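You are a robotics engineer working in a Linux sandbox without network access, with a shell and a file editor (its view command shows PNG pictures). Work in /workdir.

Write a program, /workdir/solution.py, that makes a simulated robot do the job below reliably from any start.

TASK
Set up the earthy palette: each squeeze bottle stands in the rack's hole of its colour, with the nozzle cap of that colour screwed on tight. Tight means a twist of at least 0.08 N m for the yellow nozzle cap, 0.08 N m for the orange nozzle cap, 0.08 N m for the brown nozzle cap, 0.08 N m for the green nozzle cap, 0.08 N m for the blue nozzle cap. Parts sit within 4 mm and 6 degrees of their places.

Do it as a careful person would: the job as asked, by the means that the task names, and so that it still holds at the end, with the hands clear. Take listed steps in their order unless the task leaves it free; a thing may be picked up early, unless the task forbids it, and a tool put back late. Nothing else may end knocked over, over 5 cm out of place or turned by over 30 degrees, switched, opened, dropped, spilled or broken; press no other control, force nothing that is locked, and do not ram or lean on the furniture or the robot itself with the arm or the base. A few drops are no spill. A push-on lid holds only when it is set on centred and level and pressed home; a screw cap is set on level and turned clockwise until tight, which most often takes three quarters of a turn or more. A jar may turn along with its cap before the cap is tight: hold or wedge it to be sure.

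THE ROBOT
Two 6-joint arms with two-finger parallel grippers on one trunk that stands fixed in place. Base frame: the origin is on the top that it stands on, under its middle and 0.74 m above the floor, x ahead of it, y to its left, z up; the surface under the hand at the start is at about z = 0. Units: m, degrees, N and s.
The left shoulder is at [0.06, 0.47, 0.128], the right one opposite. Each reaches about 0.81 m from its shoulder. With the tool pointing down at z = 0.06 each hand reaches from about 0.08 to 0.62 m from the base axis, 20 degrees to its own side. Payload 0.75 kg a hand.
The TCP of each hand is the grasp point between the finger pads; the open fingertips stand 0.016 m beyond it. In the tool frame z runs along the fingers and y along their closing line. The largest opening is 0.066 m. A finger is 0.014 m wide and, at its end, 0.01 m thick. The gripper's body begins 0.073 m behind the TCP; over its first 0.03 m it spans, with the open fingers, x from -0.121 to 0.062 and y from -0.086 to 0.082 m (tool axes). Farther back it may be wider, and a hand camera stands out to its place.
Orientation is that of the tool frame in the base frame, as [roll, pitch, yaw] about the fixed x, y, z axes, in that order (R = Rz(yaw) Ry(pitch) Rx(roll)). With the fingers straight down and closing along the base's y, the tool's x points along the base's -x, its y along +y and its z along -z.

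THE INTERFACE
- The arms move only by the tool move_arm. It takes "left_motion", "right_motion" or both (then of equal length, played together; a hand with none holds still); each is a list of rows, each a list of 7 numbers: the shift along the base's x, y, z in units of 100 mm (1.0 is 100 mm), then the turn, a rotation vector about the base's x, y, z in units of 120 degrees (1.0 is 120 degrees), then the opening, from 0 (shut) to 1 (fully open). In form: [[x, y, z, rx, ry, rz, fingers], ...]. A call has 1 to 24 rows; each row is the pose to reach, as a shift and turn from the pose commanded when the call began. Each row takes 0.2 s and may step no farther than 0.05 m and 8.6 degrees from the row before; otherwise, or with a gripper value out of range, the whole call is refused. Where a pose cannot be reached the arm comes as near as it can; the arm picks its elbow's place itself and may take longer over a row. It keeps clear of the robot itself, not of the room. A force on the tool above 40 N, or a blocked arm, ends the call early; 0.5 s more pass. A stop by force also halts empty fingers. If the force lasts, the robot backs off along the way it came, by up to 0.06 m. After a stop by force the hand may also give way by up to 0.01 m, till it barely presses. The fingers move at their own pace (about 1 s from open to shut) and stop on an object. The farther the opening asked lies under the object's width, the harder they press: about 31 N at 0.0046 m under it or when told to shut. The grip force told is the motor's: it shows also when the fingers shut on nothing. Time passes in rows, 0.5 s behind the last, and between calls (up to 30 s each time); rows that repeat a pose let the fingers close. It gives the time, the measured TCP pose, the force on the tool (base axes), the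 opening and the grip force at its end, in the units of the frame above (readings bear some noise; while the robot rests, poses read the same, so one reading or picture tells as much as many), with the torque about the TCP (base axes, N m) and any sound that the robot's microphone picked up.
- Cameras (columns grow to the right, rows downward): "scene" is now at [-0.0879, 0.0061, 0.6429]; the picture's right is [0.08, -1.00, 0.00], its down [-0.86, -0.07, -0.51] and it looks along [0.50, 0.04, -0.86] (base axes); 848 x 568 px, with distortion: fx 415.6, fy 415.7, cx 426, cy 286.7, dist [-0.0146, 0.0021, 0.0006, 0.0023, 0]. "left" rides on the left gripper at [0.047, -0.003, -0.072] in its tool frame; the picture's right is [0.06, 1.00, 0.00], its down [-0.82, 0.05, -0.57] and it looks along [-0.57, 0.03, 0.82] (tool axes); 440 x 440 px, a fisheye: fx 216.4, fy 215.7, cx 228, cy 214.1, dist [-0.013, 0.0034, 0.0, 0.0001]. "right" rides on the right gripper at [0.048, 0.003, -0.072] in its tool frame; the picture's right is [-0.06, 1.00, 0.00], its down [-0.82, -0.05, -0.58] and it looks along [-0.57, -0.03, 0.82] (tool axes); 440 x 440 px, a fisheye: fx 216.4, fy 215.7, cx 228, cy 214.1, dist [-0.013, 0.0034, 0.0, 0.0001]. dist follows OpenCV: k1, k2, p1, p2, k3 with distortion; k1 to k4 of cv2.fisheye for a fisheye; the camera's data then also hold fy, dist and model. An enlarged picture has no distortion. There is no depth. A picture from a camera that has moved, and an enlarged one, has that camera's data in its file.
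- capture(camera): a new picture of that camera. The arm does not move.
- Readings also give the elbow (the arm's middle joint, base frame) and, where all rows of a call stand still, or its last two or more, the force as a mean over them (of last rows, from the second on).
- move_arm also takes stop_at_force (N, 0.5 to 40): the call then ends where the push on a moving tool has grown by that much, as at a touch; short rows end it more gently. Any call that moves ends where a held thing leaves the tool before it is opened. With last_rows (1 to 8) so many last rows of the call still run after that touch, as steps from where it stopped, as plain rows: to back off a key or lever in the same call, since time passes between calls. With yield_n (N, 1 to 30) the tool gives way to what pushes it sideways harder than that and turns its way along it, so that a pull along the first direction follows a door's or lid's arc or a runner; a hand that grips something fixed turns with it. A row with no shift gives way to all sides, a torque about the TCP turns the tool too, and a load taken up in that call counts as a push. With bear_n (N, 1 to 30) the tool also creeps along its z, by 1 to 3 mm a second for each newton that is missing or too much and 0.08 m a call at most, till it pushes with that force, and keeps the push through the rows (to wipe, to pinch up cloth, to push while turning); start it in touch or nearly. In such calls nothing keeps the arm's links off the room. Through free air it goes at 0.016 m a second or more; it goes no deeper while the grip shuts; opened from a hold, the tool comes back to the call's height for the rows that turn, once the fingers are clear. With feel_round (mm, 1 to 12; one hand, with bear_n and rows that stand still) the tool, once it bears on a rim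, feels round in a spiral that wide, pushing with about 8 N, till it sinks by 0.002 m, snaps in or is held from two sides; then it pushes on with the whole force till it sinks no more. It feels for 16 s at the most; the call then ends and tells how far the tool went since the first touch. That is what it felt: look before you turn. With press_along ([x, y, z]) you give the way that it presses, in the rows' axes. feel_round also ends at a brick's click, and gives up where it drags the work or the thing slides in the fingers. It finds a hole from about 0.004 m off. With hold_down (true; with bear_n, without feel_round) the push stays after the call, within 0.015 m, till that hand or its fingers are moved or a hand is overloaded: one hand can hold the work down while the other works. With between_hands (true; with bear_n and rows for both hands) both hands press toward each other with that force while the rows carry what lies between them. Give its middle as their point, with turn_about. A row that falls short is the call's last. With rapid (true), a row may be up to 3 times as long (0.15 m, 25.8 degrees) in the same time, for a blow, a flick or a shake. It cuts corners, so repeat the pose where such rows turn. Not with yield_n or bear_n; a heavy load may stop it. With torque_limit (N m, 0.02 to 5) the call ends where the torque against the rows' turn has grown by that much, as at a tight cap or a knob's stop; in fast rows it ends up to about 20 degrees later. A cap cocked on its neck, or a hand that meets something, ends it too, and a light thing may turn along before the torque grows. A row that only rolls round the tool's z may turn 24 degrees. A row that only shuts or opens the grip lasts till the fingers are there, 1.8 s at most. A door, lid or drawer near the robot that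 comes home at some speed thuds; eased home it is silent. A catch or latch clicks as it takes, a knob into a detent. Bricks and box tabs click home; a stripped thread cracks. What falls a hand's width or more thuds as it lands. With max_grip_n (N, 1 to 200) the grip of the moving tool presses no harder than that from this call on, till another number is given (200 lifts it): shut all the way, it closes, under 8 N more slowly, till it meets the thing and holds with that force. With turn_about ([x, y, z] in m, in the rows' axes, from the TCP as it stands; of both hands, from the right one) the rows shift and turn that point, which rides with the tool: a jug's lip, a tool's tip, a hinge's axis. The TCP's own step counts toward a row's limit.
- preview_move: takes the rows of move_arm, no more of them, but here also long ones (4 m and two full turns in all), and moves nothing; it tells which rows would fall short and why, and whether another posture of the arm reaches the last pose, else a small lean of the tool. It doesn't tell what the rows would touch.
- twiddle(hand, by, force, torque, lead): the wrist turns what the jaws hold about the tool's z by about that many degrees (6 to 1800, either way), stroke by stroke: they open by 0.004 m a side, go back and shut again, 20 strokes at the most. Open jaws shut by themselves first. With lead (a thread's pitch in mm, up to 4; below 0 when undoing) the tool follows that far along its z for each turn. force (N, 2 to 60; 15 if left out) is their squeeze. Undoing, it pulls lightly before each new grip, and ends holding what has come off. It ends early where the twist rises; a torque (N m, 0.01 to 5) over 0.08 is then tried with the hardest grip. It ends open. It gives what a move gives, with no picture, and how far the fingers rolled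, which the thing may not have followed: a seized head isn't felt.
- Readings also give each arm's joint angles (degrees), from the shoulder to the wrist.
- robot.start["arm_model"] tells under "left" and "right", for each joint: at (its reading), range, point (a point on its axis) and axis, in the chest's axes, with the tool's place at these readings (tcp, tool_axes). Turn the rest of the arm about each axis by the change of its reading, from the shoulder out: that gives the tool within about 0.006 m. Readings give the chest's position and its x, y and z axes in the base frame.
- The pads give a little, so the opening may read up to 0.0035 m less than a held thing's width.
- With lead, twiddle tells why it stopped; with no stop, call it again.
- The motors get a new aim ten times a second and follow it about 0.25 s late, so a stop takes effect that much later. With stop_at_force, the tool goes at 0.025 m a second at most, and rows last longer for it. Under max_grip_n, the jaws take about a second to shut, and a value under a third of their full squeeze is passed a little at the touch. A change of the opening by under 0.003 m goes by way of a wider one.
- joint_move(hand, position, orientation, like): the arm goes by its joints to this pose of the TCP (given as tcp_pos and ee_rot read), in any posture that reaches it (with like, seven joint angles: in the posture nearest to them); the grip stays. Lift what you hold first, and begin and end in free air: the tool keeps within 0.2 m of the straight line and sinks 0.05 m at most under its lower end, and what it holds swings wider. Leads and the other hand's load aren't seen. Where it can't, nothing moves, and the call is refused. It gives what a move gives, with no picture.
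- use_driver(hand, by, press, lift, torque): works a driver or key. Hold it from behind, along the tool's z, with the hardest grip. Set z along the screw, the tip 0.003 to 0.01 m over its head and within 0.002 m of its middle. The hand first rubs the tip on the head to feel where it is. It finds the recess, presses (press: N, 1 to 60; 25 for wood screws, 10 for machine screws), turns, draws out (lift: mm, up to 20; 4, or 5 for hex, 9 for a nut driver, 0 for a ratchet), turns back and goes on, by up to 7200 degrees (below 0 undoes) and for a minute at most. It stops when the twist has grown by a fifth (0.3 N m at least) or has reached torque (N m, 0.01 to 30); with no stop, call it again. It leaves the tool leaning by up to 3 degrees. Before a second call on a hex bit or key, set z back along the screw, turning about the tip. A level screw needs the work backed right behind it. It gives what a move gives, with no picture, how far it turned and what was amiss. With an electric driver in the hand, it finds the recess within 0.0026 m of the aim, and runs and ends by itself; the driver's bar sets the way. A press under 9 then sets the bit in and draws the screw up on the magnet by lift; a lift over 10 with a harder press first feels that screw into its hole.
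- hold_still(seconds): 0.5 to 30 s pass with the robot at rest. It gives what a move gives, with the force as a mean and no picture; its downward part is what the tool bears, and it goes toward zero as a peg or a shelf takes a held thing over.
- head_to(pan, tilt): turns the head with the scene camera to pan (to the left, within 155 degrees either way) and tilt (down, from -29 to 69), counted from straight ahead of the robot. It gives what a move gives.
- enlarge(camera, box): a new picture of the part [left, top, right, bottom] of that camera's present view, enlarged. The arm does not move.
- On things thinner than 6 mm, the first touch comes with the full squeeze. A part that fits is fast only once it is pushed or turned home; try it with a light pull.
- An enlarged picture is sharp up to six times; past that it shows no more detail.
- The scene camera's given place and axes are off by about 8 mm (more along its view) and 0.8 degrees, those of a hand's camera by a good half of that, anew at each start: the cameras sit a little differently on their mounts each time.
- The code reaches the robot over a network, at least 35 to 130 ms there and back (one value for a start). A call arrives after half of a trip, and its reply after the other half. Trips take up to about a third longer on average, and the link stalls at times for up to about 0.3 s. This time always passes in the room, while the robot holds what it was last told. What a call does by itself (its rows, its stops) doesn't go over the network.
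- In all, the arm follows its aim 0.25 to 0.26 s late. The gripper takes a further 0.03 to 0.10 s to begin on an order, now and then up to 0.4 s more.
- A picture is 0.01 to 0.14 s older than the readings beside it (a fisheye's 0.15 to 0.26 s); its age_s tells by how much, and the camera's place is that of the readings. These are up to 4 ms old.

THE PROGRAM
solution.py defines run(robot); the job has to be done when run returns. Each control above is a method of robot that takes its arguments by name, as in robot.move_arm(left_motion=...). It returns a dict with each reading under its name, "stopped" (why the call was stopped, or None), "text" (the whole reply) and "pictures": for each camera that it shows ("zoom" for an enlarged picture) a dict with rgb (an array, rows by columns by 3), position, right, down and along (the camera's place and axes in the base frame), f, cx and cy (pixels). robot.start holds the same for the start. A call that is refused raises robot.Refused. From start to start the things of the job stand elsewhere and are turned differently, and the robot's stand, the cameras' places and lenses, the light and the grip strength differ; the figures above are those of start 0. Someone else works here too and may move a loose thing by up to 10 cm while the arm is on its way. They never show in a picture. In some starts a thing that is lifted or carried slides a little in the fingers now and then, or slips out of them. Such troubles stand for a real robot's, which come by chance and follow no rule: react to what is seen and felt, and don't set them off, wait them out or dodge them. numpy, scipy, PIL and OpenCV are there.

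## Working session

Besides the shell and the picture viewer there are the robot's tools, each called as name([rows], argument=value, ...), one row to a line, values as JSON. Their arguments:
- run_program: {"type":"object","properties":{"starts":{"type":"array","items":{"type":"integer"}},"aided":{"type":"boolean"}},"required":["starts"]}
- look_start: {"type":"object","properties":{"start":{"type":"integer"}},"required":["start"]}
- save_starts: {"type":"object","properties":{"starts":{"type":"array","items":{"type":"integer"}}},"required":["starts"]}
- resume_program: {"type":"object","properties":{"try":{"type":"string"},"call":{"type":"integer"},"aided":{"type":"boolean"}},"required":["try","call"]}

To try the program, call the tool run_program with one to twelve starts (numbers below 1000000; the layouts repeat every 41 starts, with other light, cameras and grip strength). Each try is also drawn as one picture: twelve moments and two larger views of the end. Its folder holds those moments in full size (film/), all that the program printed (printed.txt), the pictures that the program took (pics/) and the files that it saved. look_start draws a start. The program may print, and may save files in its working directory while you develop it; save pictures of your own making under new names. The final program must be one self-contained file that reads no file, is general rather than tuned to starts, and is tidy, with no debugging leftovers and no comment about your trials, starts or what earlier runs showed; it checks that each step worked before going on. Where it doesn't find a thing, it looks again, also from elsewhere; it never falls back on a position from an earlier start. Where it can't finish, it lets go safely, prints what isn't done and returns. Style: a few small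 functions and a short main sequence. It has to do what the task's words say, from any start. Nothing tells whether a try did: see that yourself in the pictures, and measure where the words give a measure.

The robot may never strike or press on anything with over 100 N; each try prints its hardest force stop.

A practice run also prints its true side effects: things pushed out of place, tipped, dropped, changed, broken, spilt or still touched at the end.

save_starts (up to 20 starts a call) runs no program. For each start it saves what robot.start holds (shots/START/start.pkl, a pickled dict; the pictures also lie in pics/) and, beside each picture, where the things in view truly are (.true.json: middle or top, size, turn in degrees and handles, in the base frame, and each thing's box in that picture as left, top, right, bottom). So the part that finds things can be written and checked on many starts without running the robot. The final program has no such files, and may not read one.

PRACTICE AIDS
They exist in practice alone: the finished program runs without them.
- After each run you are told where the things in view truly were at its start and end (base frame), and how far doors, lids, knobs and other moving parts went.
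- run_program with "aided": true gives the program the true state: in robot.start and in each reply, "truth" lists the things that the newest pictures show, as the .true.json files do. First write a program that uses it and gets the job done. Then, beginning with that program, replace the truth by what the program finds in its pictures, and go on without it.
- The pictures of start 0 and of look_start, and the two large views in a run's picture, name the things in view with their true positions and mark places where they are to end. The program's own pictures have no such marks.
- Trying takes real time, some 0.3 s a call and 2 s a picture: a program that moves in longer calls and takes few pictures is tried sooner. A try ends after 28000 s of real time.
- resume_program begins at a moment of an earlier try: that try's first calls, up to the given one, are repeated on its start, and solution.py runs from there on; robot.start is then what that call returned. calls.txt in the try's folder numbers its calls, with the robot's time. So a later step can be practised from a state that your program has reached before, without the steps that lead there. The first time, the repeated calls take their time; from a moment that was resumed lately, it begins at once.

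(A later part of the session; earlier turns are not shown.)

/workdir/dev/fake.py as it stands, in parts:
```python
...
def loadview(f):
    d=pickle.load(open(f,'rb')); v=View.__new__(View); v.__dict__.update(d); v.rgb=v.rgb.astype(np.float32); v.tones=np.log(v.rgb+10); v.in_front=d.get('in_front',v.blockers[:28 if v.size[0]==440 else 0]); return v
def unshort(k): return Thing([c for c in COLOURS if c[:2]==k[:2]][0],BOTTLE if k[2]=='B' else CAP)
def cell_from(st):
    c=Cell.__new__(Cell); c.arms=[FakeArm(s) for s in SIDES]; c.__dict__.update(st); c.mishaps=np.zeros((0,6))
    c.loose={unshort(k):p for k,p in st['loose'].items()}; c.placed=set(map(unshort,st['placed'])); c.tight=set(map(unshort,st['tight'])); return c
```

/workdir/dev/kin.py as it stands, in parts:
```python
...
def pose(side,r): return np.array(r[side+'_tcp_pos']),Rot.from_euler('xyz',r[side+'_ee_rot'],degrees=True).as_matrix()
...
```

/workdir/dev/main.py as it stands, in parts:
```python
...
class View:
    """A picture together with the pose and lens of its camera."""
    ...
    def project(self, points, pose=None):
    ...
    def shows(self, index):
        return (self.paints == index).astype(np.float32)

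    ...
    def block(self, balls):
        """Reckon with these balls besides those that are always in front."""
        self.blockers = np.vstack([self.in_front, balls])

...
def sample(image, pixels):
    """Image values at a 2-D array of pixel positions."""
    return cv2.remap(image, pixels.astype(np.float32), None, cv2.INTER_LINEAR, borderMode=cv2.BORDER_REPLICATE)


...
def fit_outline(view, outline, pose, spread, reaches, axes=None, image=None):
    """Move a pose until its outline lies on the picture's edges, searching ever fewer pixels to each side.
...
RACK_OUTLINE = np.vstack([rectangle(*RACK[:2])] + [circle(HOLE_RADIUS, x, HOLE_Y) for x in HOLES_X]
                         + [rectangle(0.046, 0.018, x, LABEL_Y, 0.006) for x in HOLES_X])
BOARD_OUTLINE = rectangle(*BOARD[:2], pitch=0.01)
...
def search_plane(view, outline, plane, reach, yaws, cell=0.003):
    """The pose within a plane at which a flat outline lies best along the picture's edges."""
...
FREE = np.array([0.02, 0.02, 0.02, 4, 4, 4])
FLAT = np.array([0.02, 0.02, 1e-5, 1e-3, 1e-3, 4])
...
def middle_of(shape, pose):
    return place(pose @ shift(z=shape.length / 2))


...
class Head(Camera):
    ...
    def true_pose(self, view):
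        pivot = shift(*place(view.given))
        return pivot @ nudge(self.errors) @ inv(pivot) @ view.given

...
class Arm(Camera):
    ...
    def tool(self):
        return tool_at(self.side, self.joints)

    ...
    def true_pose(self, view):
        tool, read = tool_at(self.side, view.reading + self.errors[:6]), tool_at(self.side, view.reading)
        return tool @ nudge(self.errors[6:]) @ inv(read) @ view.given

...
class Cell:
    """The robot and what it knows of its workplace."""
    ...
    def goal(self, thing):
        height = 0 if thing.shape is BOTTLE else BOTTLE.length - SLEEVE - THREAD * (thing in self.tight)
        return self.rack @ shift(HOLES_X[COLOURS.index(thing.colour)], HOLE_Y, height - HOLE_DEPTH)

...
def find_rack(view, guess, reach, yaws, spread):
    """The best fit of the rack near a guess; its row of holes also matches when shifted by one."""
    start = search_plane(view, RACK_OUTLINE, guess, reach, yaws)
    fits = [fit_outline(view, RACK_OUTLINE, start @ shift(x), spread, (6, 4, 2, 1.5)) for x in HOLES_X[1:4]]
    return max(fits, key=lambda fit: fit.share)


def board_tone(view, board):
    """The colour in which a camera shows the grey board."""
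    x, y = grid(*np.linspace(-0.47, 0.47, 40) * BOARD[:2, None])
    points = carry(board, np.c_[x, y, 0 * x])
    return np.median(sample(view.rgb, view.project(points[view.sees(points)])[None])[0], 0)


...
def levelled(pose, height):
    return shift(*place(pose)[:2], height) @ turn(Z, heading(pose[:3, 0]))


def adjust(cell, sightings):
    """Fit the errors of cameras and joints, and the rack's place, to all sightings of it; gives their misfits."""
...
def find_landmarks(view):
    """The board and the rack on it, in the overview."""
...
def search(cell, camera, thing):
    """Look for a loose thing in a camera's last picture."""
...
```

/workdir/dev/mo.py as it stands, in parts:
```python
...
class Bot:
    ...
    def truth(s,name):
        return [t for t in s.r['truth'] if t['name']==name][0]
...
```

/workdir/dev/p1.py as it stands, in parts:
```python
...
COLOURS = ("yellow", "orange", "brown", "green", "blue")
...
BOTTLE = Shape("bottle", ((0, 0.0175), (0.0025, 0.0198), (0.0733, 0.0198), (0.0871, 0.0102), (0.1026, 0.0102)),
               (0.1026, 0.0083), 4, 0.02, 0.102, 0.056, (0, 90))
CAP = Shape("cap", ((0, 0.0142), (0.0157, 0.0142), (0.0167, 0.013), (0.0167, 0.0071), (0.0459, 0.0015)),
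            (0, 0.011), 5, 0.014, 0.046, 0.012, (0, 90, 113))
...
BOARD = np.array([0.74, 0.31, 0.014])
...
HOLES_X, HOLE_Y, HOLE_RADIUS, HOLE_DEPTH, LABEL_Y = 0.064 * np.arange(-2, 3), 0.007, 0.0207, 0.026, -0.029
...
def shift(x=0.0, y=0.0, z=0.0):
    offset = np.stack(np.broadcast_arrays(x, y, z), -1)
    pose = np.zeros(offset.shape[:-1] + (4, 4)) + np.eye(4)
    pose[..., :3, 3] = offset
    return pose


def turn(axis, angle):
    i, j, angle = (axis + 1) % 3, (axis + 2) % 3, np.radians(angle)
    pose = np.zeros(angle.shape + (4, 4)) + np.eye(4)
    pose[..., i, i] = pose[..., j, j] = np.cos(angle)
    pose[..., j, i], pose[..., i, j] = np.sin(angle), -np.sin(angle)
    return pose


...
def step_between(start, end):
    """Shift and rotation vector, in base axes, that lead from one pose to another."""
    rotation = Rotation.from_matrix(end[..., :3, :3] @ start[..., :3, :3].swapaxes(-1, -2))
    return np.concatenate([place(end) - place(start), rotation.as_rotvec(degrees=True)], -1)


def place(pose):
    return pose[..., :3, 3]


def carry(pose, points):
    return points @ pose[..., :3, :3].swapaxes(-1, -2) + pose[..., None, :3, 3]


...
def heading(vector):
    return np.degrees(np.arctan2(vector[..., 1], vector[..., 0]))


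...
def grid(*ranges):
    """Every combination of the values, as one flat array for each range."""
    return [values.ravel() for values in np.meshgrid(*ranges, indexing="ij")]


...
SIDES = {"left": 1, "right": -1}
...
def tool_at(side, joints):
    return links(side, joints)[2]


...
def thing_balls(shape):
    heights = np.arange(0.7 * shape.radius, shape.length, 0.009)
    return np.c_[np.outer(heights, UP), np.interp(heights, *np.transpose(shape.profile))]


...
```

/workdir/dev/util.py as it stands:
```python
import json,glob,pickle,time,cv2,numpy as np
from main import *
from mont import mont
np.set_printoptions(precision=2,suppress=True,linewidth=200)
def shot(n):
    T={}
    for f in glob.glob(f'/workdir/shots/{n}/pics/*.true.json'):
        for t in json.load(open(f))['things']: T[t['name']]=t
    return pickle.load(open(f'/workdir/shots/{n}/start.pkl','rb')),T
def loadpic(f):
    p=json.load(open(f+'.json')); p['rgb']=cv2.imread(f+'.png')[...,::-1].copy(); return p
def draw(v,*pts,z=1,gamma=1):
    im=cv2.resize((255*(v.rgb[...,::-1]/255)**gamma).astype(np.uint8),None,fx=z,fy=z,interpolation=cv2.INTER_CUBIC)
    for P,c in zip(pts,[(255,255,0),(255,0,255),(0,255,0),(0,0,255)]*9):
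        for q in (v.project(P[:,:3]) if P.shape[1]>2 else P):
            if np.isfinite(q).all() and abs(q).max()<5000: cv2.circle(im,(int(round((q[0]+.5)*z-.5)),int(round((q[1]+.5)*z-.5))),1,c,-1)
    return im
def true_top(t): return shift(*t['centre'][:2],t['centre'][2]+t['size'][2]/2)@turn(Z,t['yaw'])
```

```bash
cd /workdir/runs; sed -n '/MOVE ..C/,$p' 031_start25/log.txt | grep -v "locate.*tilt 0/0" | cut -c1-130 | head -48; for s in 25 26 1; do echo == $s; grep -h "sink.*true rel\|neck" 031_start$s/log.txt | cut -c1-120; done
```

```text
 288 MOVE orC right cost 6.2 home tilt 0 real 262
 303    hold [-0.6 -0.2 -0.3] tilt 0/0 pinch [ 0.4 -0.9  7.4] [ -0.    0.1 -57.3] v035
 303    neck [ 0.2  0.6 -0. ] tilt 2/0 off hole [-0.8 -1.1 -0.1] rack [-0.  -0.1  0.  -0.  -0.   0.9]
 313    sink False [ 0.4 -0.1  6.4] true rel [ 0. -4. 74.] tilts 3 0
 317    sink False [0.7 0.5 6.6] true rel [ 1. -3. 74.] tilts 3 0
 321    sink True [-0.4  0.2 -0.9] true rel [ 0. -2. 65.] tilts 2 2
 328 TIGHTEN orC
 333    in place orC True v036
 345     spin 320 tz 0.05 [-0.5, 0.4, 14.8] [0.343, 0.002, 0.136]
 359     spin 320 tz 0.01 [12.1, -18.3, 21.0] [0.342, 0.002, 0.133]
 371     spin 40 tz 0.02 [2.6, -3.6, 15.7] [0.341, 0.002, 0.133]
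 372     spin 20 tz 0.04 [4.4, -7.1, 15.4] [0.341, 0.002, 0.133]
 373     spin 20 tz 0.11 [4.3, -7.2, 15.3] [0.341, 0.002, 0.133]
 374     spin 20 tz 0.16 [-5.9, 9.0, 6.9] [0.341, 0.002, 0.133]
 374     spin 20 tz 0.15 [0.3, -2.0, 10.5] [0.341, 0.002, 0.133]
 375     spin 20 tz 0.10 [-4.6, 5.9, 8.1] [0.341, 0.002, 0.133]
 376     spin 20 tz 0.11 [9.3, -16.7, 18.3] [0.341, 0.003, 0.133]
 377     spin 20 tz 0.16 [7.3, -11.3, 17.0] [0.341, 0.003, 0.133]
 378     spin 20 tz 0.20 [13.8, -22.0, 21.3] [0.341, 0.003, 0.133]
 385 MOVE yeC right cost 5.2 [ 400. -390.    0.] tilt 10 real 353
 404    hold [5.7 0.8 0.7] tilt 1/1 pinch [-1.4 -1.2  9.4] [  9.1   0.4 -56.6] v038
 414 MOVE yeC right cost 3.0 home tilt 0 real 376
 428    hold [ 0.2  1.  -0.3] tilt 1/0 pinch [ 1.6 -0.5  6.3] [ -0.4  -0.7 -57.3] v040
 428    neck [ 1.   0.1 -0.1] tilt 1/0 off hole [ 1.1  1.  -0.1] rack [ 0.2  0.3  0.  -0.  -0.   0.8]
 436    sink True [-1.   1.1 -0.2] true rel [ 0.  0. 66.] tilts 1 0
 442 TIGHTEN yeC
 451    in place yeC True v041
 462     spin 320 tz 0.04 [-7.9, -10.5, 7.2] [0.359, -0.062, 0.136]
 477     spin 320 tz 0.05 [-4.0, -3.3, 11.4] [0.359, -0.063, 0.134]
 489     spin 40 tz 0.02 [-2.0, -1.5, 9.2] [0.359, -0.061, 0.133]
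 489     spin 20 tz 0.07 [4.5, 5.9, 19.0] [0.359, -0.061, 0.133]
 490     spin 20 tz 0.16 [-1.7, -0.4, 15.9] [0.359, -0.06, 0.133]
 491     spin 20 tz 0.13 [-5.7, -6.2, 14.0] [0.359, -0.06, 0.133]
 492     spin 20 tz 0.16 [2.6, 2.4, 20.0] [0.359, -0.06, 0.133]
 493     spin 20 tz 0.12 [4.4, 5.0, 18.6] [0.359, -0.06, 0.133]
 493     spin 20 tz 0.15 [7.5, 9.0, 20.3] [0.359, -0.06, 0.133]
 494     spin 20 tz 0.13 [-8.4, -8.8, 7.6] [0.359, -0.06, 0.133]
 495     spin 20 tz 0.15 [-1.3, -1.3, 16.2] [0.36, -0.06, 0.133]
 496     spin 20 tz 0.18 [-0.8, -0.7, 17.5] [0.359, -0.061, 0.133]
 503 MOVE brC right cost 4.8 [220.   0.  14.] tilt 0 real 463
 521    hold [-0.7 -1.7 -1.5] tilt 0/0 pinch [-2.4 -1.1  8.1] [ -0.2   0.3 -57.3] v043
 533 MOVE brC left cost 2.5 home tilt 0 real 483
 551    hold [ 0.8  1.  -0.9] tilt 1/1 pinch [-0.3  0.7  8.6] [ -0.2   0.8 -57.3] v045
 551    neck [ 0.5  0.4 -0. ] tilt 1/0 off hole [ 1.   0.2 -0. ] rack [ 1.1  2.3  0.  -0.  -0.   0.6]
 559    sink True [-0.3  0.3  0.5] true rel [ 0.  1. 66.] tilts 1 1
 565 TIGHTEN brC
 571    in place brC True v046
 583     spin 320 tz -0.00 [-1.1, 1.8, 14.0] [0.326, 0.063, 0.136]
== 25
 303    neck [ 0.2  0.6 -0. ] tilt 2/0 off hole [-0.8 -1.1 -0.1] rack [-0.  -0.1  0.  -0.  -0.   0.9]
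 313    sink False [ 0.4 -0.1  6.4] true rel [ 0. -4. 74.] tilts 3 0
 317    sink False [0.7 0.5 6.6] true rel [ 1. -3. 74.] tilts 3 0
 321    sink True [-0.4  0.2 -0.9] true rel [ 0. -2. 65.] tilts 2 2
 428    neck [ 1.   0.1 -0.1] tilt 1/0 off hole [ 1.1  1.  -0.1] rack [ 0.2  0.3  0.  -0.  -0.   0.8]
 436    sink True [-1.   1.1 -0.2] true rel [ 0.  0. 66.] tilts 1 0
 551    neck [ 0.5  0.4 -0. ] tilt 1/0 off hole [ 1.   0.2 -0. ] rack [ 1.1  2.3  0.  -0.  -0.   0.6]
 559    sink True [-0.3  0.3  0.5] true rel [ 0.  1. 66.] tilts 1 1
 666    neck [ 0.4  1.2 -0.1] tilt 0/0 off hole [ 0.5 -1.1 -0.1] rack [ 1.3  2.1  0.  -0.  -0.   0.6]
 675    sink True [-0.5  0.4  0.3] true rel [ 0.  0. 66.] tilts 1 1
 778    neck [-0.7  1.9 -0. ] tilt 0/0 off hole [ 0.9 -0.3 -0. ] rack [ 1.   2.1  0.  -0.  -0.   0.7]
 786    sink True [ 0.4 -0.3  0.7] true rel [ 0.  0. 66.] tilts 0 0
== 26
 309    neck [ 1.4  0.7 -0. ] tilt 0/0 off hole [ 1.  1. -0.] rack [-2.2 -1.8  0.  -0.   0.   0.6]
 317    sink True [0.  0.1 0.8] true rel [ 0.  0. 66.] tilts 1 1
 454    neck [ 2.3  0.1 -0.1] tilt 2/0 off hole [ 0.   0.6 -0.2] rack [-0.3 -1.2  0.  -0.   0.   0.3]
 463    sink True [ 0.5 -0.5  0.2] true rel [-1.  1. 66.] tilts 1 1
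 615    neck [ 1.8  0.7 -0.1] tilt 2/0 off hole [ 0.2  0.9 -0.1] rack [-0.8 -0.8  0.  -0.   0.   0.3]
 624    sink True [-0.5 -0.4  0.2] true rel [-1.  1. 66.] tilts 1 1
 737    neck [ 1.4  0.4 -0.3] tilt 2/0 off hole [-0.2  0.8 -0.3] rack [-1.1 -0.9  0.  -0.   0.   0.3]
 746    sink True [ 0.3 -0.7  1.3] true rel [-1.  1. 67.] tilts 3 0
 849    neck [ 1.3  1.  -0.2] tilt 1/0 off hole [ 0.7  0.1 -0.2] rack [-1.8 -1.9  0.  -0.   0.   0.3]
 858    sink True [-0.6  0.5  0. ] true rel [-2.  1. 66.] tilts 1 1
== 1
 336    neck [ 0.7  0.8 -0.1] tilt 1/0 off hole [ 0.8 -0.1 -0.2] rack [-4.2 -2.5  0.  -0.   0.   0. ]
 344    sink True [0.8 1.5 0.1] true rel [-1.  0. 66.] tilts 1 1
 423    neck [ 0.5  2.2 -0.1] tilt 1/0 off hole [ 1.5 -0.3 -0.2] rack [-4.3 -1.7  0.  -0.   0.   0.1]
 433    sink True [0.8 1.2 1.6] true rel [ 0.  0. 67.] tilts 2 1
 507    neck [ 1.5  1.  -0.2] tilt 2/0 off hole [ 0.1 -0.2 -0.2] rack [-4.2 -2.1  0.  -0.   0.  -0.1]
 515    sink True [-0.2 -0.5  0.8] true rel [ 0.  0. 66.] tilts 0 0
 626    neck [-1.3  1.5  0. ] tilt 0/0 off hole [-0.2  0.1  0. ] rack [-3.3 -1.6  0.  -0.   0.  -0.3]
 635    sink True [ 0.8 -0.8  0.3] true rel [-1.  0. 66.] tilts 0 0
 744    neck [ 2.1 -0.8 -0.1] tilt 1/0 off hole [ 0.4 -1.6 -0.1] rack [-3.4 -1.   0.  -0.   0.  -0.2]
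 754    sink False [ 1.3 -1.4  3.2] true rel [ 0. -1. 66.] tilts 0 0
 758    sink False [ 0.4 -0.6  3. ] true rel [ 0.  0. 66.] tilts 0 0
 764    sink False [ 0.3 -0.4  3. ] true rel [-1.  0. 66.] tilts 0 0
 770    sink False [ 0.5 -1.1  3. ] true rel [ 0. -1. 66.] tilts 1 1
 772    neck [  4.4  -2.1 -63. ] tilt 1/1 off hole [ 1.1 -0.6  0. ] rack [-4.  -2.1  0.  -0.   0.  -0.4]
 780    sink False [ 2.7 -4.  23.6] true rel [-9. 13. 64.] tilts 14 14
 784    sink False [ 2.3 -3.  18.6] true rel [-11.  15.  64.] tilts 16 16
```

```bash
cd /workdir/runs; head -8 031_start15/log.txt | cut -c1-200; echo; grep -v "locate.*tilt 0/0" 031_start20/log.txt | sed '/Traceback/,$d' | cut -c1-200 | head -30; echo; grep -n "RECOVER\|MOVE\|TIGHTEN\|SHORT" 031_start1/log.txt | cut -c1-130
```

```text
   4   find_rack 0.73 [-12.    7.2   4.5  -0.1   0.4   0.7]
  17   find_rack 0.77 [ 7.5  3.5  3.9  0.9 -2.9 -1.4]
  65   find_rack 0.64 [-10.2 -69.6   8.9  -0.5  -0.    2. ]
 137 Traceback (most recent call last):
  File "solution.py", line 1493, in run
    job(Spy(robot))
    ~~~^^^^^^^^^^^^
  File "solution.py", line 1338, in run

   3   find_rack 0.59 [-5.8 -3.1 -0.6  3.3 -1.5  2.3]
  17   find_rack 0.75 [ 3.5 13.1 -4.1  1.8 -1.1 -1.1]
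  81   find_rack 0.73 [ 2.7  5.6  0.8 -0.5 -0.9  1.9]
 183   sightings  0.58:1.1 0.63:1.6 0.68:1.8 0.68:1.8 0.69:2.3 0.70:3.2 0.66:3.0 0.62:11.9 0.66:3.0 0.56:4.4 0.61:4.4 0.60:4.4 0.64:4.3 0.68:5.9 0.60:6.5 0.68:5.9 0.63:6.0 0.68:5.9 0.64:5.8 0.58:6.6 0
 183   cal scene [15.5 35.1  5.1 -2.4  0.6 -1.9] [144.  125.7 105.2]
 183   cal left [-0.2 -0.3 -0.1 -0.1 -1.4 -1.4  3.5  3.1  3.5 -0.6  0.  -0.1] [165.  144.7 122. ]
 183   cal right [-0.6  0.7  0.3  0.5  0.1  1.2  2.6  4.8 -7.7 -0.6 -0.2  0.1] [147.5 126.6 101.1]
 183   rack [ 3.3 -5.4  0.   0.   0.  -0.5] board [  5.2 -18.2   7. ] leaflet [ -89.7  -15.8 -133. ] table [ -50. -715.  625.  545.]
 183   locate blB [ 22.8  -1.8 -31. ] tilt 91/0 v029
 183   locate orC [-4.6  1.7  2.4] tilt 113/113 v031
 183 MOVE yeB left cost 2.2 home tilt 10 real 170
 201   locate yeB NONE v035
 201 RECOVER <run_path>.Setback: the yellow bottle is no longer there
 209 MOVE yeB left cost 2.2 home tilt 10 real 189
 216   locate yeB NONE v038
 216 RECOVER <run_path>.Setback: the yellow bottle is no longer there
 223   locate yeB NONE v040
 223 MOVE yeB left cost 2.2 home tilt 10 real 205
 241    hold [ 1.7 -0.5 -3.2] tilt 0/1 pinch [-2.1  0.   7.1] [ -9.3  -0.2 -56.5] v042
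 251    sink True [ 0.8 -0.8  0.4] 
 258 MOVE brB right cost 2.3 home tilt 0 real 231
 274    hold [-0.8 -0.8 -1.7] tilt 1/0 pinch [-1.2 -2.1  8.3] [ -1.   -0.2 -57.3] v044
 282    sink True [-0.1 -0.4 -0.9] 
 289 MOVE orB left cost 2.5 home tilt 10 real 254
 296   locate orB NONE v045
 296   locate orB NONE v046
 296 RECOVER <run_path>.Setback: the orange bottle is no longer there
 307 MOVE orB left cost 2.5 home tilt 10 real 270
 315   locate orB NONE v048
 315   locate orB NONE v049

19: 125 MOVE brB left cost 2.4 home tilt 10 real 127
23: 172 MOVE yeB left cost 2.6 home tilt 20 real 155
27: 204 MOVE blB left cost 4.8 home tilt 30 real 186
32: 245 MOVE grB left cost 6.2 home tilt 10 real 223
37: 286 MOVE orB left cost 6.5 home tilt 50 real 253
41: 321 MOVE blC right cost 2.3 home tilt 0 real 282
46: 350 TIGHTEN blC
55: 404 MOVE grC right cost 3.6 home tilt 0 real 350
60: 438 TIGHTEN grC
68: 492 MOVE brC right cost 5.8 home tilt 0 real 420
73: 521 TIGHTEN brC
81: 579 MOVE yeC right cost 4.5 [175.   0.  14.] tilt 0 real 489
84: 610 MOVE yeC left cost 2.3 home tilt 0 real 511
89: 641 TIGHTEN yeC
101: 693 MOVE orC right cost 4.7 [175.   0.  14.] tilt 0 real 583
104: 728 MOVE orC left cost 2.5 home tilt 0 real 608
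116: 789 RECOVER <run_path>.Setback: the left arm was stopped: stopped in row 3 (left hand): the force on the tool passed its limi
117: 795 MOVE orC left cost 3.6 [430. 225.  14.] tilt 20 real 673
119: 808 RECOVER <run_path>.Setback: the left arm was stopped: stopped in row 4 (left hand): the force on the tool passed its limi
120: 815 MOVE orC left cost 3.6 [505. 375.   0.] tilt 20 real 697
122: 827 RECOVER <run_path>.Setback: the left arm was stopped: stopped in row 3 (left hand): the force on the tool passed its limi
123: 833 MOVE orC left cost 3.6 [430. 225.  14.] tilt 20 real 719
127: 853 MOVE orC left cost 7.2 [325. 315.  14.] tilt 50 real 748
129: 883 RECOVER <run_path>.Setback: the orange cap does not sit well in the fingers
130: 892 MOVE orC left cost 5.2 [325. 315.  14.] tilt 50 real 783
134: 916 MOVE orC left cost 7.0 [325. 315.  14.] tilt 40 real 815
136: 930 RECOVER <run_path>.Setback: the orange cap lies otherwise than expected
139: 940 MOVE orC left cost 8.1 [325. 315.  14.] tilt 50 real 840
142: 970 RECOVER <run_path>.Setback: the left arm was stopped: stopped in row 1 (left hand): the force on the tool passed its limi
```

```bash
cd /workdir/dev; export OMP_NUM_THREADS=1
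python - <<'E'
from fake import *
v=loadview('../runs/031_start20/v001.pkl'); v.pose=v.given
b,r=find_landmarks(v); T=v.truth; K=[1e3,1e3,1e3,1,1,1]
print(step_between(true_top(T['paint bottle rack']),r)*K)
b0=search_plane(v, BOARD_OUTLINE, shift(0.3, 0, BOARD[2]) @ turn(Z, -90), 0.15, range(-8, 9)); print(place(b0),place(b),heading(b[:3,0]))
cv2.imwrite('../pics/a.png',draw(v,carry(b,BOARD_OUTLINE[:,:3]),carry(r,RACK_OUTLINE[:,:3]),carry(b0,BOARD_OUTLINE[:,:3]),z=2)[250:900])
E
```

```text
[-5.85 -3.06 -0.55  3.35 -1.49  2.34]
[ 0.25 -0.06  0.01] [ 0.26 -0.07  0.01] -88.59982914939253
```

View /workdir/pics/a.png

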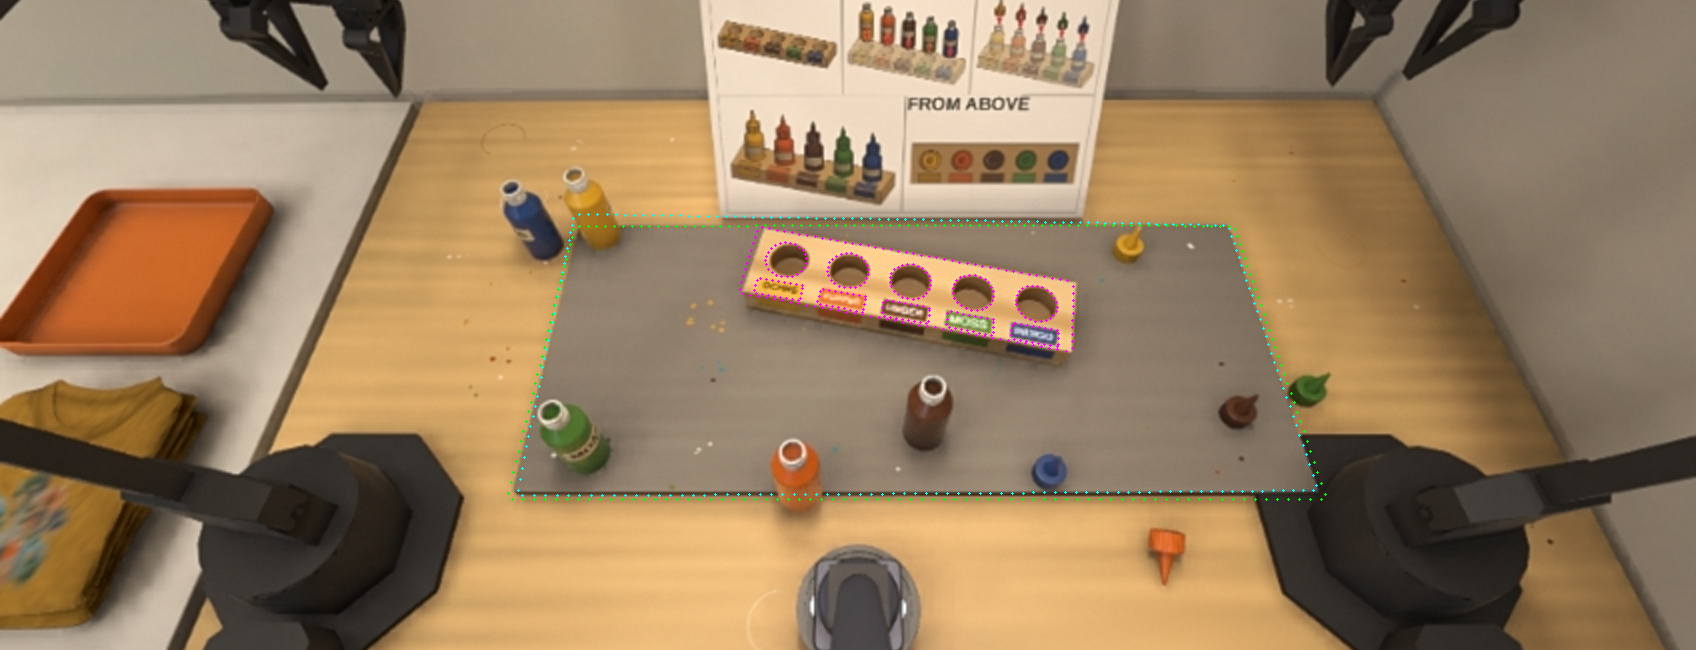

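```bash
cd /workdir/dev; cat > t12.py <<'E'
from fake import *
import sys
def mk(cls,side=None):
    o=cls.__new__(cls); o.errors=np.zeros(len(cls.DOUBT)); o.side=o.name=side; return o
for d in sorted(sum((glob.glob('/workdir/runs/'+a+'*') for a in sys.argv[1:]),[])):
    V=[loadview(p) for p in sorted(glob.glob(d+'/v*.pkl'))]; T=V[0].truth; tr=true_top(T['paint bottle rack'])
    cal=[v for v in V if not hasattr(v,'what')]; cal=[v for k,v in enumerate(cal) if all(v.rgb.sum()!=u.rgb.sum() for u in cal[:k])]
    c=Cell.__new__(Cell); c.head=mk(Head); c.arms=[mk(Arm,s) for s in SIDES]; S=[]; seen=set(); sh=[]
    for v in cal:
        cam=c.head if v.reading is None else min(c.arms,key=lambda a:norm(place(tool_at(a.side,v.reading)@shift(.047,0,-.072))-place(v.given))); v.pose=cam.true_pose(v)
        if cam is c.head: f=find_rack(v,shift(.3,0,.048),.3,np.arange(0,360,2.5),FREE); c.rack=levelled(f.pose,.048)
        else: f=fit_outline(v,RACK_OUTLINE,c.rack if cam in seen else search_plane(v,RACK_OUTLINE,c.rack,.028,range(-8,9,2)),FREE,(10,6,4,2,1.5))
        sh.append(f.share)
        if f.share>.45: S.append((cam,v,f)); m=adjust(c,S); seen.add(cam)
    print(d[14:],'min share %.2f'%min(sh),len(S),'max misfit %.1f'%m.max(),(step_between(tr,c.rack)*[1e3,1e3,1e3,1,1,1])[[0,1,5]])
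    E=[];F=tr@inv(c.rack)
    for v in V:
        if hasattr(v,'hold') or hasattr(v,'point') and v.fisheye:
            th=unshort(v.what); t=v.truth[f"{th.colour} {'squeeze bottle' if th.shape is BOTTLE else 'nozzle cap'}"]
            cam=min(c.arms,key=lambda a:norm(place(tool_at(a.side,v.reading)@shift(.047,0,-.072))-place(v.given)))
            if hasattr(v,'hold'):
                P=v.tool@v.hold; st=cell_from(v.cell); F0=tr@inv([u for u in V if hasattr(u,'cell')][0].cell['rack'])
                E.append(np.r_[middle_of(th.shape,F0@P)-t['centre'],middle_of(th.shape,F@cam.true_pose(v)@inv(v.pose)@P)-t['centre']]*1000)
    if E: print('    hold err rms old',np.sqrt((np.array(E)**2).mean(0))[:3],'new',np.sqrt((np.array(E)**2).mean(0))[3:],'max new',np.abs(E).max(0)[3:])
E
export OMP_NUM_THREADS=1; python t12.py 030 > /tmp/a.txt & python t12.py 031; wait; cat /tmp/a.txt
```

```text
031_start1 min share 0.55 13 max misfit 1.5 [-3.79 -1.7   0.  ]
    hold err rms old [3.01 4.64 3.78] new [3.27 4.77 3.78] max new [ 7.74 16.72 14.79]
031_start15 min share 0.61 8 max misfit 1.8 [-1.77 -3.61  0.02]
031_start20 min share 0.67 18 max misfit 2.8 [ 1.   -1.58 -0.6 ]
    hold err rms old [0.76 0.82 2.53] new [0.31 0.95 0.73] max new [0.42 1.09 0.83]
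031_start25 min share 0.58 13 max misfit 2.4 [1.45 1.71 0.85]
    hold err rms old [1.28 1.53 1.14] new [1.43 0.87 1.61] max new [2.55 1.57 2.9 ]
031_start26 min share 0.44 12 max misfit 1.9 [-1.57 -2.57  0.55]
    hold err rms old [1.72 1.61 1.03] new [1.93 1.86 0.76] max new [3.71 3.69 1.27]
030_start0 min share 0.50 14 max misfit 2.9 [2.5  6.16 0.23]
    hold err rms old [1.37 1.58 0.79] new [2.54 2.24 0.67] max new [4.89 3.35 1.41]
030_start11 min share 0.42 12 max misfit 2.1 [ 0.41 -4.71 -0.95]
    hold err rms old [0.84 0.81 0.59] new [1.61 1.33 1.18] max new [2.48 2.17 3.12]
030_start27 min share 0.39 12 max misfit 2.5 [2.49 5.04 0.24]
    hold err rms old [1.85 2.   0.94] new [2.47 2.69 0.56] max new [4.65 3.58 1.18]
030_start5 min share 0.52 13 max misfit 2.0 [4.   1.81 0.91]
    hold err rms old [0.65 1.07 0.6 ] new [0.53 1.61 1.37] max new [1.01 2.66 2.59]
030_start7 min share 0.70 13 max misfit 1.6 [ 4.37 -1.04 -0.29]
    hold err rms old [1.42 0.88 0.57] new [1.45 0.82 0.59] max new [2.93 1.34 1.35]
```

```bash
cd /workdir/runs; grep -h -A1 "  hold" 031_start1/log.txt | sed -n 13,50p | grep -v "^--" | cut -c1-125 | head -22; awk '$2>=744 && $2<=759' 031_start1/trace.txt | cut -c1-150; cd ../dev; cat > t13.py <<'E'
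from fake import *
import sys
R=[]
for d in sorted(sum((glob.glob('/workdir/runs/'+a+'*') for a in sys.argv[1:]),[])):
    for p in sorted(glob.glob(d+'/v*.pkl')):
        v=loadview(p)
        if not hasattr(v,'hold') or v.what[2]!='C': continue
        c=cell_from(v.cell); th=unshort(v.what); P=v.tool@v.hold
        if norm(place(P)[:2]-place(c.goal(th))[:2])>.04: continue
        v.in_front=v.blockers; v.block(c.thing_balls()); t=v.truth[th.colour+' nozzle cap']; tb=v.truth[th.colour+' squeeze bottle']
        out=[]
        for sp in (FLAT,np.array([.02,.02,.002,.3,.3,4]),FREE):
            f=fit_outline(v,RACK_OUTLINE,c.rack,sp,(5,3,2,1.5)); g=f.pose@shift(HOLES_X[COLOURS.index(th.colour)],HOLE_Y,.051-HOLE_DEPTH)
            out+=[f.share,*((middle_of(CAP,P)-place(g))-(np.array(t['centre'])-tb['centre']))*1000]
        R.append(out); print(p[14:-4],np.array(out).round(1))
E
OMP_NUM_THREADS=1 python t13.py 031
```

```text
 306    hold [1.6 1.8 0.4] tilt 1/1 pinch [0.8 1.1 5.1] [-43.8   0.5 -37. ] v033
 314    sink True [-0.5 -0.6  0.2] 
 336    hold [ 1.1  1.2 -0.5] tilt 2/1 pinch [-1.   1.8 12. ] [ -1.1  -0.1 -57.3] v035
 336    neck [ 0.7  0.8 -0.1] tilt 1/0 off hole [ 0.8 -0.1 -0.2] rack [-4.2 -2.5  0.  -0.   0.   0. ]
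 423    hold [0.8 1.4 0.3] tilt 1/0 pinch [0.3 2.1 8. ] [  0.   -0.2 -57.3] v038
 423    neck [ 0.5  2.2 -0.1] tilt 1/0 off hole [ 1.5 -0.3 -0.2] rack [-4.3 -1.7  0.  -0.   0.   0.1]
 507    hold [-0.  -0.6  0.1] tilt 5/0 pinch [-2.7  2.   5.7] [  5.5  -0.2 -57. ] v041
 507    neck [ 1.5  1.  -0.2] tilt 2/0 off hole [ 0.1 -0.2 -0.2] rack [-4.2 -2.1  0.  -0.   0.  -0.1]
 597    hold [0.3 0.5 1.1] tilt 1/1 pinch [-1.6  2.3  7.4] [ -0.2   0.1 -57.3] v044
 610 MOVE yeC left cost 2.3 home tilt 0 real 511
 626    hold [ 2.7 -0.1  0.3] tilt 0/0 pinch [-0.2  1.   8.7] [ -0.2   0.4 -57.3] v046
 626    neck [-1.3  1.5  0. ] tilt 0/0 off hole [-0.2  0.1  0. ] rack [-3.3 -1.6  0.  -0.   0.  -0.3]
 716    hold [0.2 0.9 0.1] tilt 0/0 pinch [-2.6  2.2  7.2] [ -0.2  -0.2 -57.3] v049
 728 MOVE orC left cost 2.5 home tilt 0 real 608
 744    hold [ 2.6 -0.2  0. ] tilt 1/0 pinch [-1.   1.1  6.6] [ -0.4   0.2 -57.3] v051
 744    neck [ 2.1 -0.8 -0.1] tilt 1/0 off hole [ 0.4 -1.6 -0.1] rack [-3.4 -1.   0.  -0.   0.  -0.2]
 772    hold [-2.5  7.4  4.2] tilt 16/1 pinch [10.3 -0.6  4.8] [-16.9   1.5 -54.7] v052
 772    neck [  4.4  -2.1 -63. ] tilt 1/1 off hole [ 1.1 -0.6  0. ] rack [-4.  -2.1  0.  -0.   0.  -0.4]
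 804    hold [ 1.9  5.1 -1.1] tilt 5/20 pinch [ 5.7 -0.4 -8.1] [-24.1   1.5 -52. ] v053
 808 RECOVER <run_path>.Setback: the left arm was stopped: stopped in row 4 (left hand): the force on the tool passed its lim
 824    hold [-1.8  6.2 -1.3] tilt 3/21 pinch [ 7.4 -0.5 -8.8] [-18.1   1.7 -54.4] v054
 827 RECOVER <run_path>.Setback: the left arm was stopped: stopped in row 3 (left hand): the force on the tool passed its lim
434 744.0 l 6 [309.8  57.8 201.3] q [59.6 25.6 59.1 -2.  95.3  0. ] F [-1.6, 1.7, -9.4] T [-0.39, -0.03, -0.04] w 27.3 
436 746.4 l 2 [307.8  60.7 198.1] q [59.6 23.5 63.  -2.  92.2  0.6] F [13.0, -20.8, 6.7] T [0.35, 0.07, -0.03] w 27.3 
437 747.3 l 2 [306.6  60.8 196.1] q [59.8 23.3 63.6 -1.9 91.8  0.5] F [10.9, -18.6, 6.2] T [0.38, 0.1, 0.04] w 27.3 
438 748.9 l 5 [305.   62.  146.3] q [59.8 23.3 73.2 -1.9 82.3  0.3] F [6.2, -9.7, 7.4] T [0.27, 0.09, 0.02] w 27.3 
439 749.8 l 2 [306.   60.8 153.5] q [59.8 23.4 71.7 -1.9 83.5  0.1] F [-11.8, 18.5, -7.1] T [-0.24, -0.18, 0.01] w 27.3 
440 750.8 l 2 [306.9  59.2 151.3] q [59.8 23.6 71.8 -2.  82.9  0.5] F [2.1, -2.0, 6.6] T [0.19, 0.28, -0.06] w 27.3 
441 751.7 l 2 [307.4  59.1 141.6] q [59.8 23.9 73.2 -2.  81.2  0.5] F [1.2, -4.0, 7.6] T [0.22, 0.25, 0.01] w 27.3 
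442 752.7 l 2 [307.8  58.9 138.2] q [59.8 24.1 73.6 -2.  80.6  0.5] F [2.0, -4.4, 10.4] T [0.18, 0.22, -0.01] w 27.3 
443 753.6 l 2 [308.5  58.3 138.3] q [59.7 24.  73.7 -2.  80.3  0.5] F [8.1, -13.6, 17.1] T [0.42, 0.2, 0.02] w 27.3 
444 754.5 l 2 [307.7  60.1 144.8] q [59.6 24.  72.5 -1.9 82.3  0.5] F [-10.5, 15.8, -8.0] T [-0.3, -0.36, 0.02] w 27.3 
445 755.3 l 1 [307.9  60.3 147.4] q [59.6 24.  71.9 -1.9 83.   0.4] F [-9.3, 14.1, -9.0] T [-0.33, -0.38, 0.02] w 27.3 
446 756.5 l 3 [308.3  59.3 140.9] q [59.6 24.  73.2 -1.9 81.2  0.1] F [2.3, -4.7, 5.8] T [0.31, 0.13, 0.06] w 27.3 
447 757.4 l 2 [308.6  59.1 138.1] q [59.6 24.1 73.5 -1.9 80.6  0. ] F [7.1, -11.2, 13.2] T [0.35, 0.33, 0.05] w 27.3 
448 758.3 l 2 [308.6  59.1 138.1] q [59.6 24.1 73.6 -1.9 80.6  0. ] F [1.8, -6.3, 10.8] T [0.36, 0.22, 0.02] w 27.3 
031_start1/v035 [ 0.9  1.4  1.3 -0.5  0.8  1.4  1.6 -1.7  0.8  2.2  1.8 -1.9]
031_start1/v038 [ 0.8  2.2 -0.2  0.3  0.8  2.2 -0.3 -0.4  0.8  2.7 -0.3 -0.6]
031_start1/v041 [ 0.8 -0.7 -0.8  0.1  0.8 -0.7 -0.7 -0.6  0.8 -0.  -0.7 -0.8]
031_start1/v046 [ 0.7  3.6 -1.8  0.3  0.8  3.4 -1.9 -1.4  0.8  4.3 -2.  -1.6]
031_start1/v051 [ 0.7  1.  -1.5  0.   0.7  0.5 -0.7 -3.8  0.8  1.9 -1.2 -4.4]
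031_start1/v052 [ 0.7 -5.7  8.3 67.1  0.8 -5.8  8.3 65.8  0.7 -5.1  7.9 65.3]
031_start25/v035 [ 0.5 -0.6 -0.5 -0.3  0.6 -0.4 -0.7 -1.2  0.7 -0.3  0.4 -3.6]
031_start25/v040 [ 0.6  0.7  2.2 -0.3  0.6  0.7  2.2 -0.2  0.6  0.7  2.4 -1.4]
031_start25/v045 [ 0.6  1.1  0.5 -0.9  0.7  1.1  0.4 -0.8  0.7 -0.1  0.  -2.1]
031_start25/v050 [ 0.5  1.5 -1.2  0.3  0.6  1.5 -1.1 -0.1  0.6  1.8 -1.1  0.1]
031_start25/v055 [ 0.7  2.4 -1.3  0.   0.6  2.4 -1.3 -1.   0.6  2.5 -1.2 -1. ]
031_start26/v035 [ 0.6  1.4  2.2  0.5  0.6  1.4  2.  -1.1  0.6  1.3  1.8 -2.1]
031_start26/v040 [ 0.8  1.2 -0.2  0.3  0.8  1.2 -0.   0.5  0.8  0.6  0.1 -0.5]
031_start26/v048 [ 0.7  1.9 -0.1  0.3  0.7  1.9  0.3  0.6  0.7  1.4  0.1 -0.1]
031_start26/v053 [ 0.6  0.9  0.5  0.4  0.6  1.   0.4  0.3  0.7  0.7  0.4 -0.3]
031_start26/v058 [ 0.7  1.8 -0.2  0.2  0.7  1.9 -0.2 -0.1  0.7  1.3  0.3 -1.5]
```

```bash
cd /workdir/dev; export OMP_NUM_THREADS=1; python sv3.py 031_1 35 41 51 52 031_25 35 45 031_26 48 53; grep -h "  hold" ../runs/03[01]*/log.txt | grep -v "tilt [01]/[01] " | cut -c1-110 | wc -l
```

```text
33
```

View /workdir/pics/a.png

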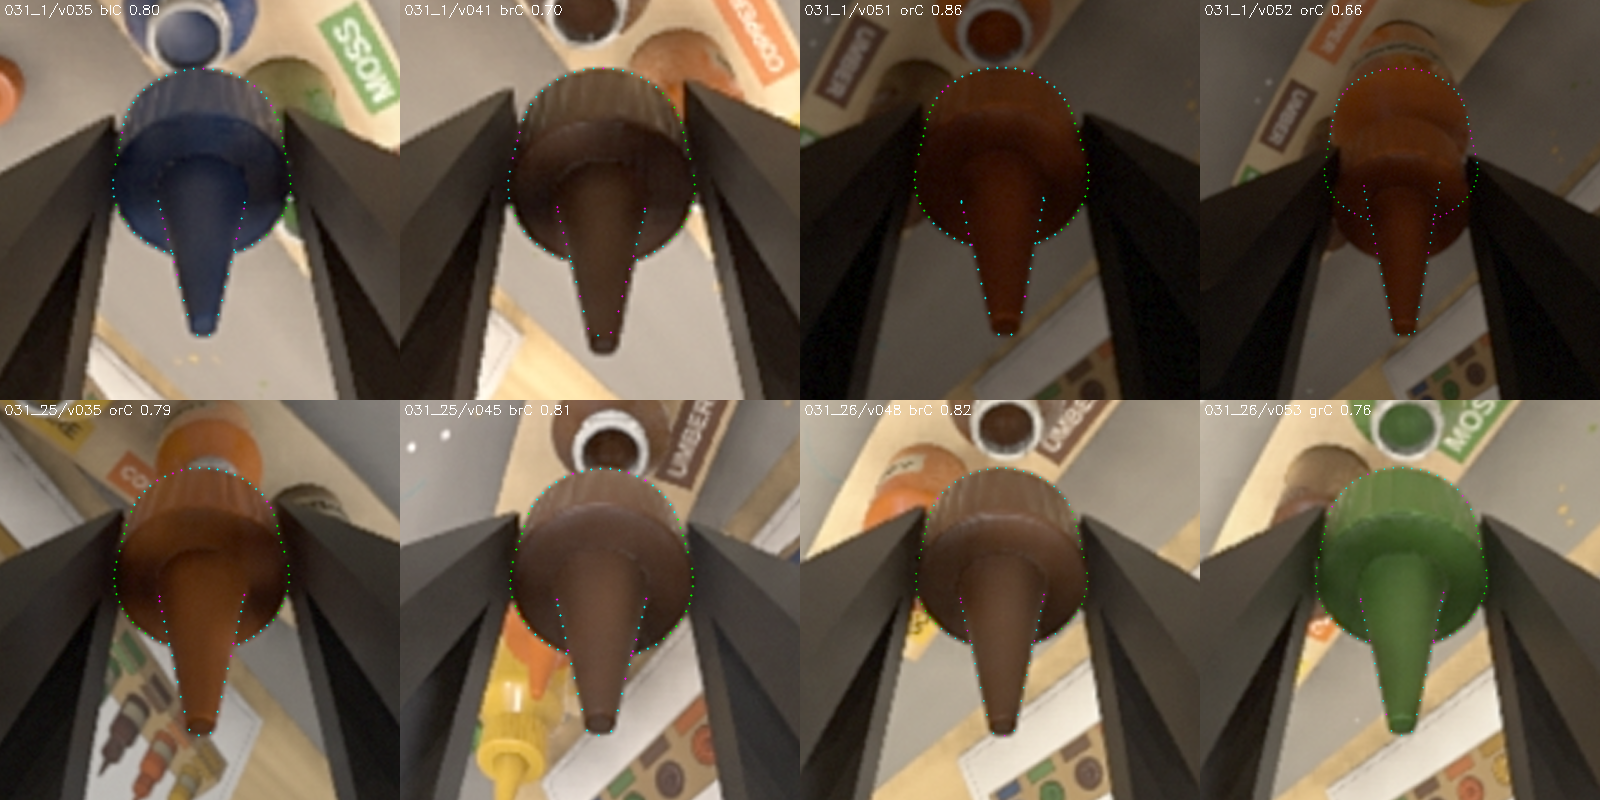

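```bash
cd /workdir/dev; export OMP_NUM_THREADS=1; python - <<'E'
import glob,re,numpy as np
R=[]
for f in glob.glob('../runs/031*/trace.txt'):
    for l in open(f):
        m=re.search(r'q \[(.*?)\] F \[(.*?)\]',l); q=np.array(m[1].split(),float); F=np.array(m[2].split(','),float)
        R.append((q[2],np.linalg.norm(F),abs(F[2]),q[4]))
R=np.array(R)
for a in range(25,150,10):
    s=R[(R[:,0]>=a)&(R[:,0]<a+10)]
    if len(s): print(a,len(s),np.percentile(s[:,1],[50,90,99,100]).round())
E
python - <<'E'
from fake import *
for n in range(30):
    st,T=shot(n); v=View(st['pictures']['scene']); r=true_top(T['paint bottle rack'])
    f=find_rack(v,r,.03,range(-4,5,2),FREE); b=true_top(T['bottle work board']) if 'bottle work board' in T else None
    v.grey=board_tone(v,b) if b is not None else np.float32([1.15,1,.87])
    x,y=grid(np.linspace(-.02,.02,12),np.linspace(-.007,.007,6))
    px=v.project(carry(f.pose@shift(HOLES_X,LABEL_Y),np.c_[x,y,0*x]))
    S=np.array([sample(v.shows(k),px).mean(1) for k in range(5)]); a=linear_sum_assignment(-S)[1]
    print(n,a,'%.2f'%S[range(5),a].min(),end=' | ')
E
```

```text
25 33 [13. 32. 34. 34.]
35 104 [26. 34. 36. 39.]
45 147 [19. 30. 34. 37.]
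55 162 [19. 27. 30. 31.]
65 192 [14. 23. 27. 30.]
75 170 [10. 20. 26. 29.]
85 306 [14. 19. 31. 39.]
95 143 [ 8. 19. 37. 39.]
105 79 [ 8. 16. 20. 29.]
115 34 [ 8. 14. 17. 17.]
125 37 [10. 13. 14. 14.]
135 40 [ 9. 13. 30. 40.]
0 [0 1 2 3 4] 0.40 | 1 [0 2 1 3 4] 0.00 | 2 [0 1 2 3 4] 0.48 | 3 [0 1 2 3 4] 0.00 | 4 [0 2 1 3 4] 0.00 | 5 [0 2 1 3 4] 0.00 | 6 [0 2 1 3 4] 0.00 | 7 [0 1 2 3 4] 0.41 | 8 [0 1 2 3 4] 0.27 | 9 [0 2 1 3 4] 0.00 | 10 [0 1 2 3 4] 0.37 | 11 [0 1 2 3 4] 0.31 | 12 [0 1 2 3 4] 0.22 | 13 [0 1 2 3 4] 0.51 | 14 [0 1 2 3 4] 0.54 | 15 [0 1 2 3 4] 0.46 | 16 [0 1 2 3 4] 0.25 | 17 [0 1 2 3 4] 0.41 | 18 [0 1 2 3 4] 0.57 | 19 [0 2 1 3 4] 0.00 | 20 [0 2 1 3 4] 0.00 | 21 [0 2 1 3 4] 0.00 | 22 [0 1 2 3 4] 0.08 | 23 [0 1 2 3 4] 0.52 | 24 [0 1 2 3 4] 0.50 | 25 [0 1 2 3 4] 0.54 | 26 [0 2 1 3 4] 0.00 | 27 [0 1 2 3 4] 0.39 | 28 [0 1 2 3 4] 0.44 | 29 [0 2 1 3 4] 0.00 | 
```

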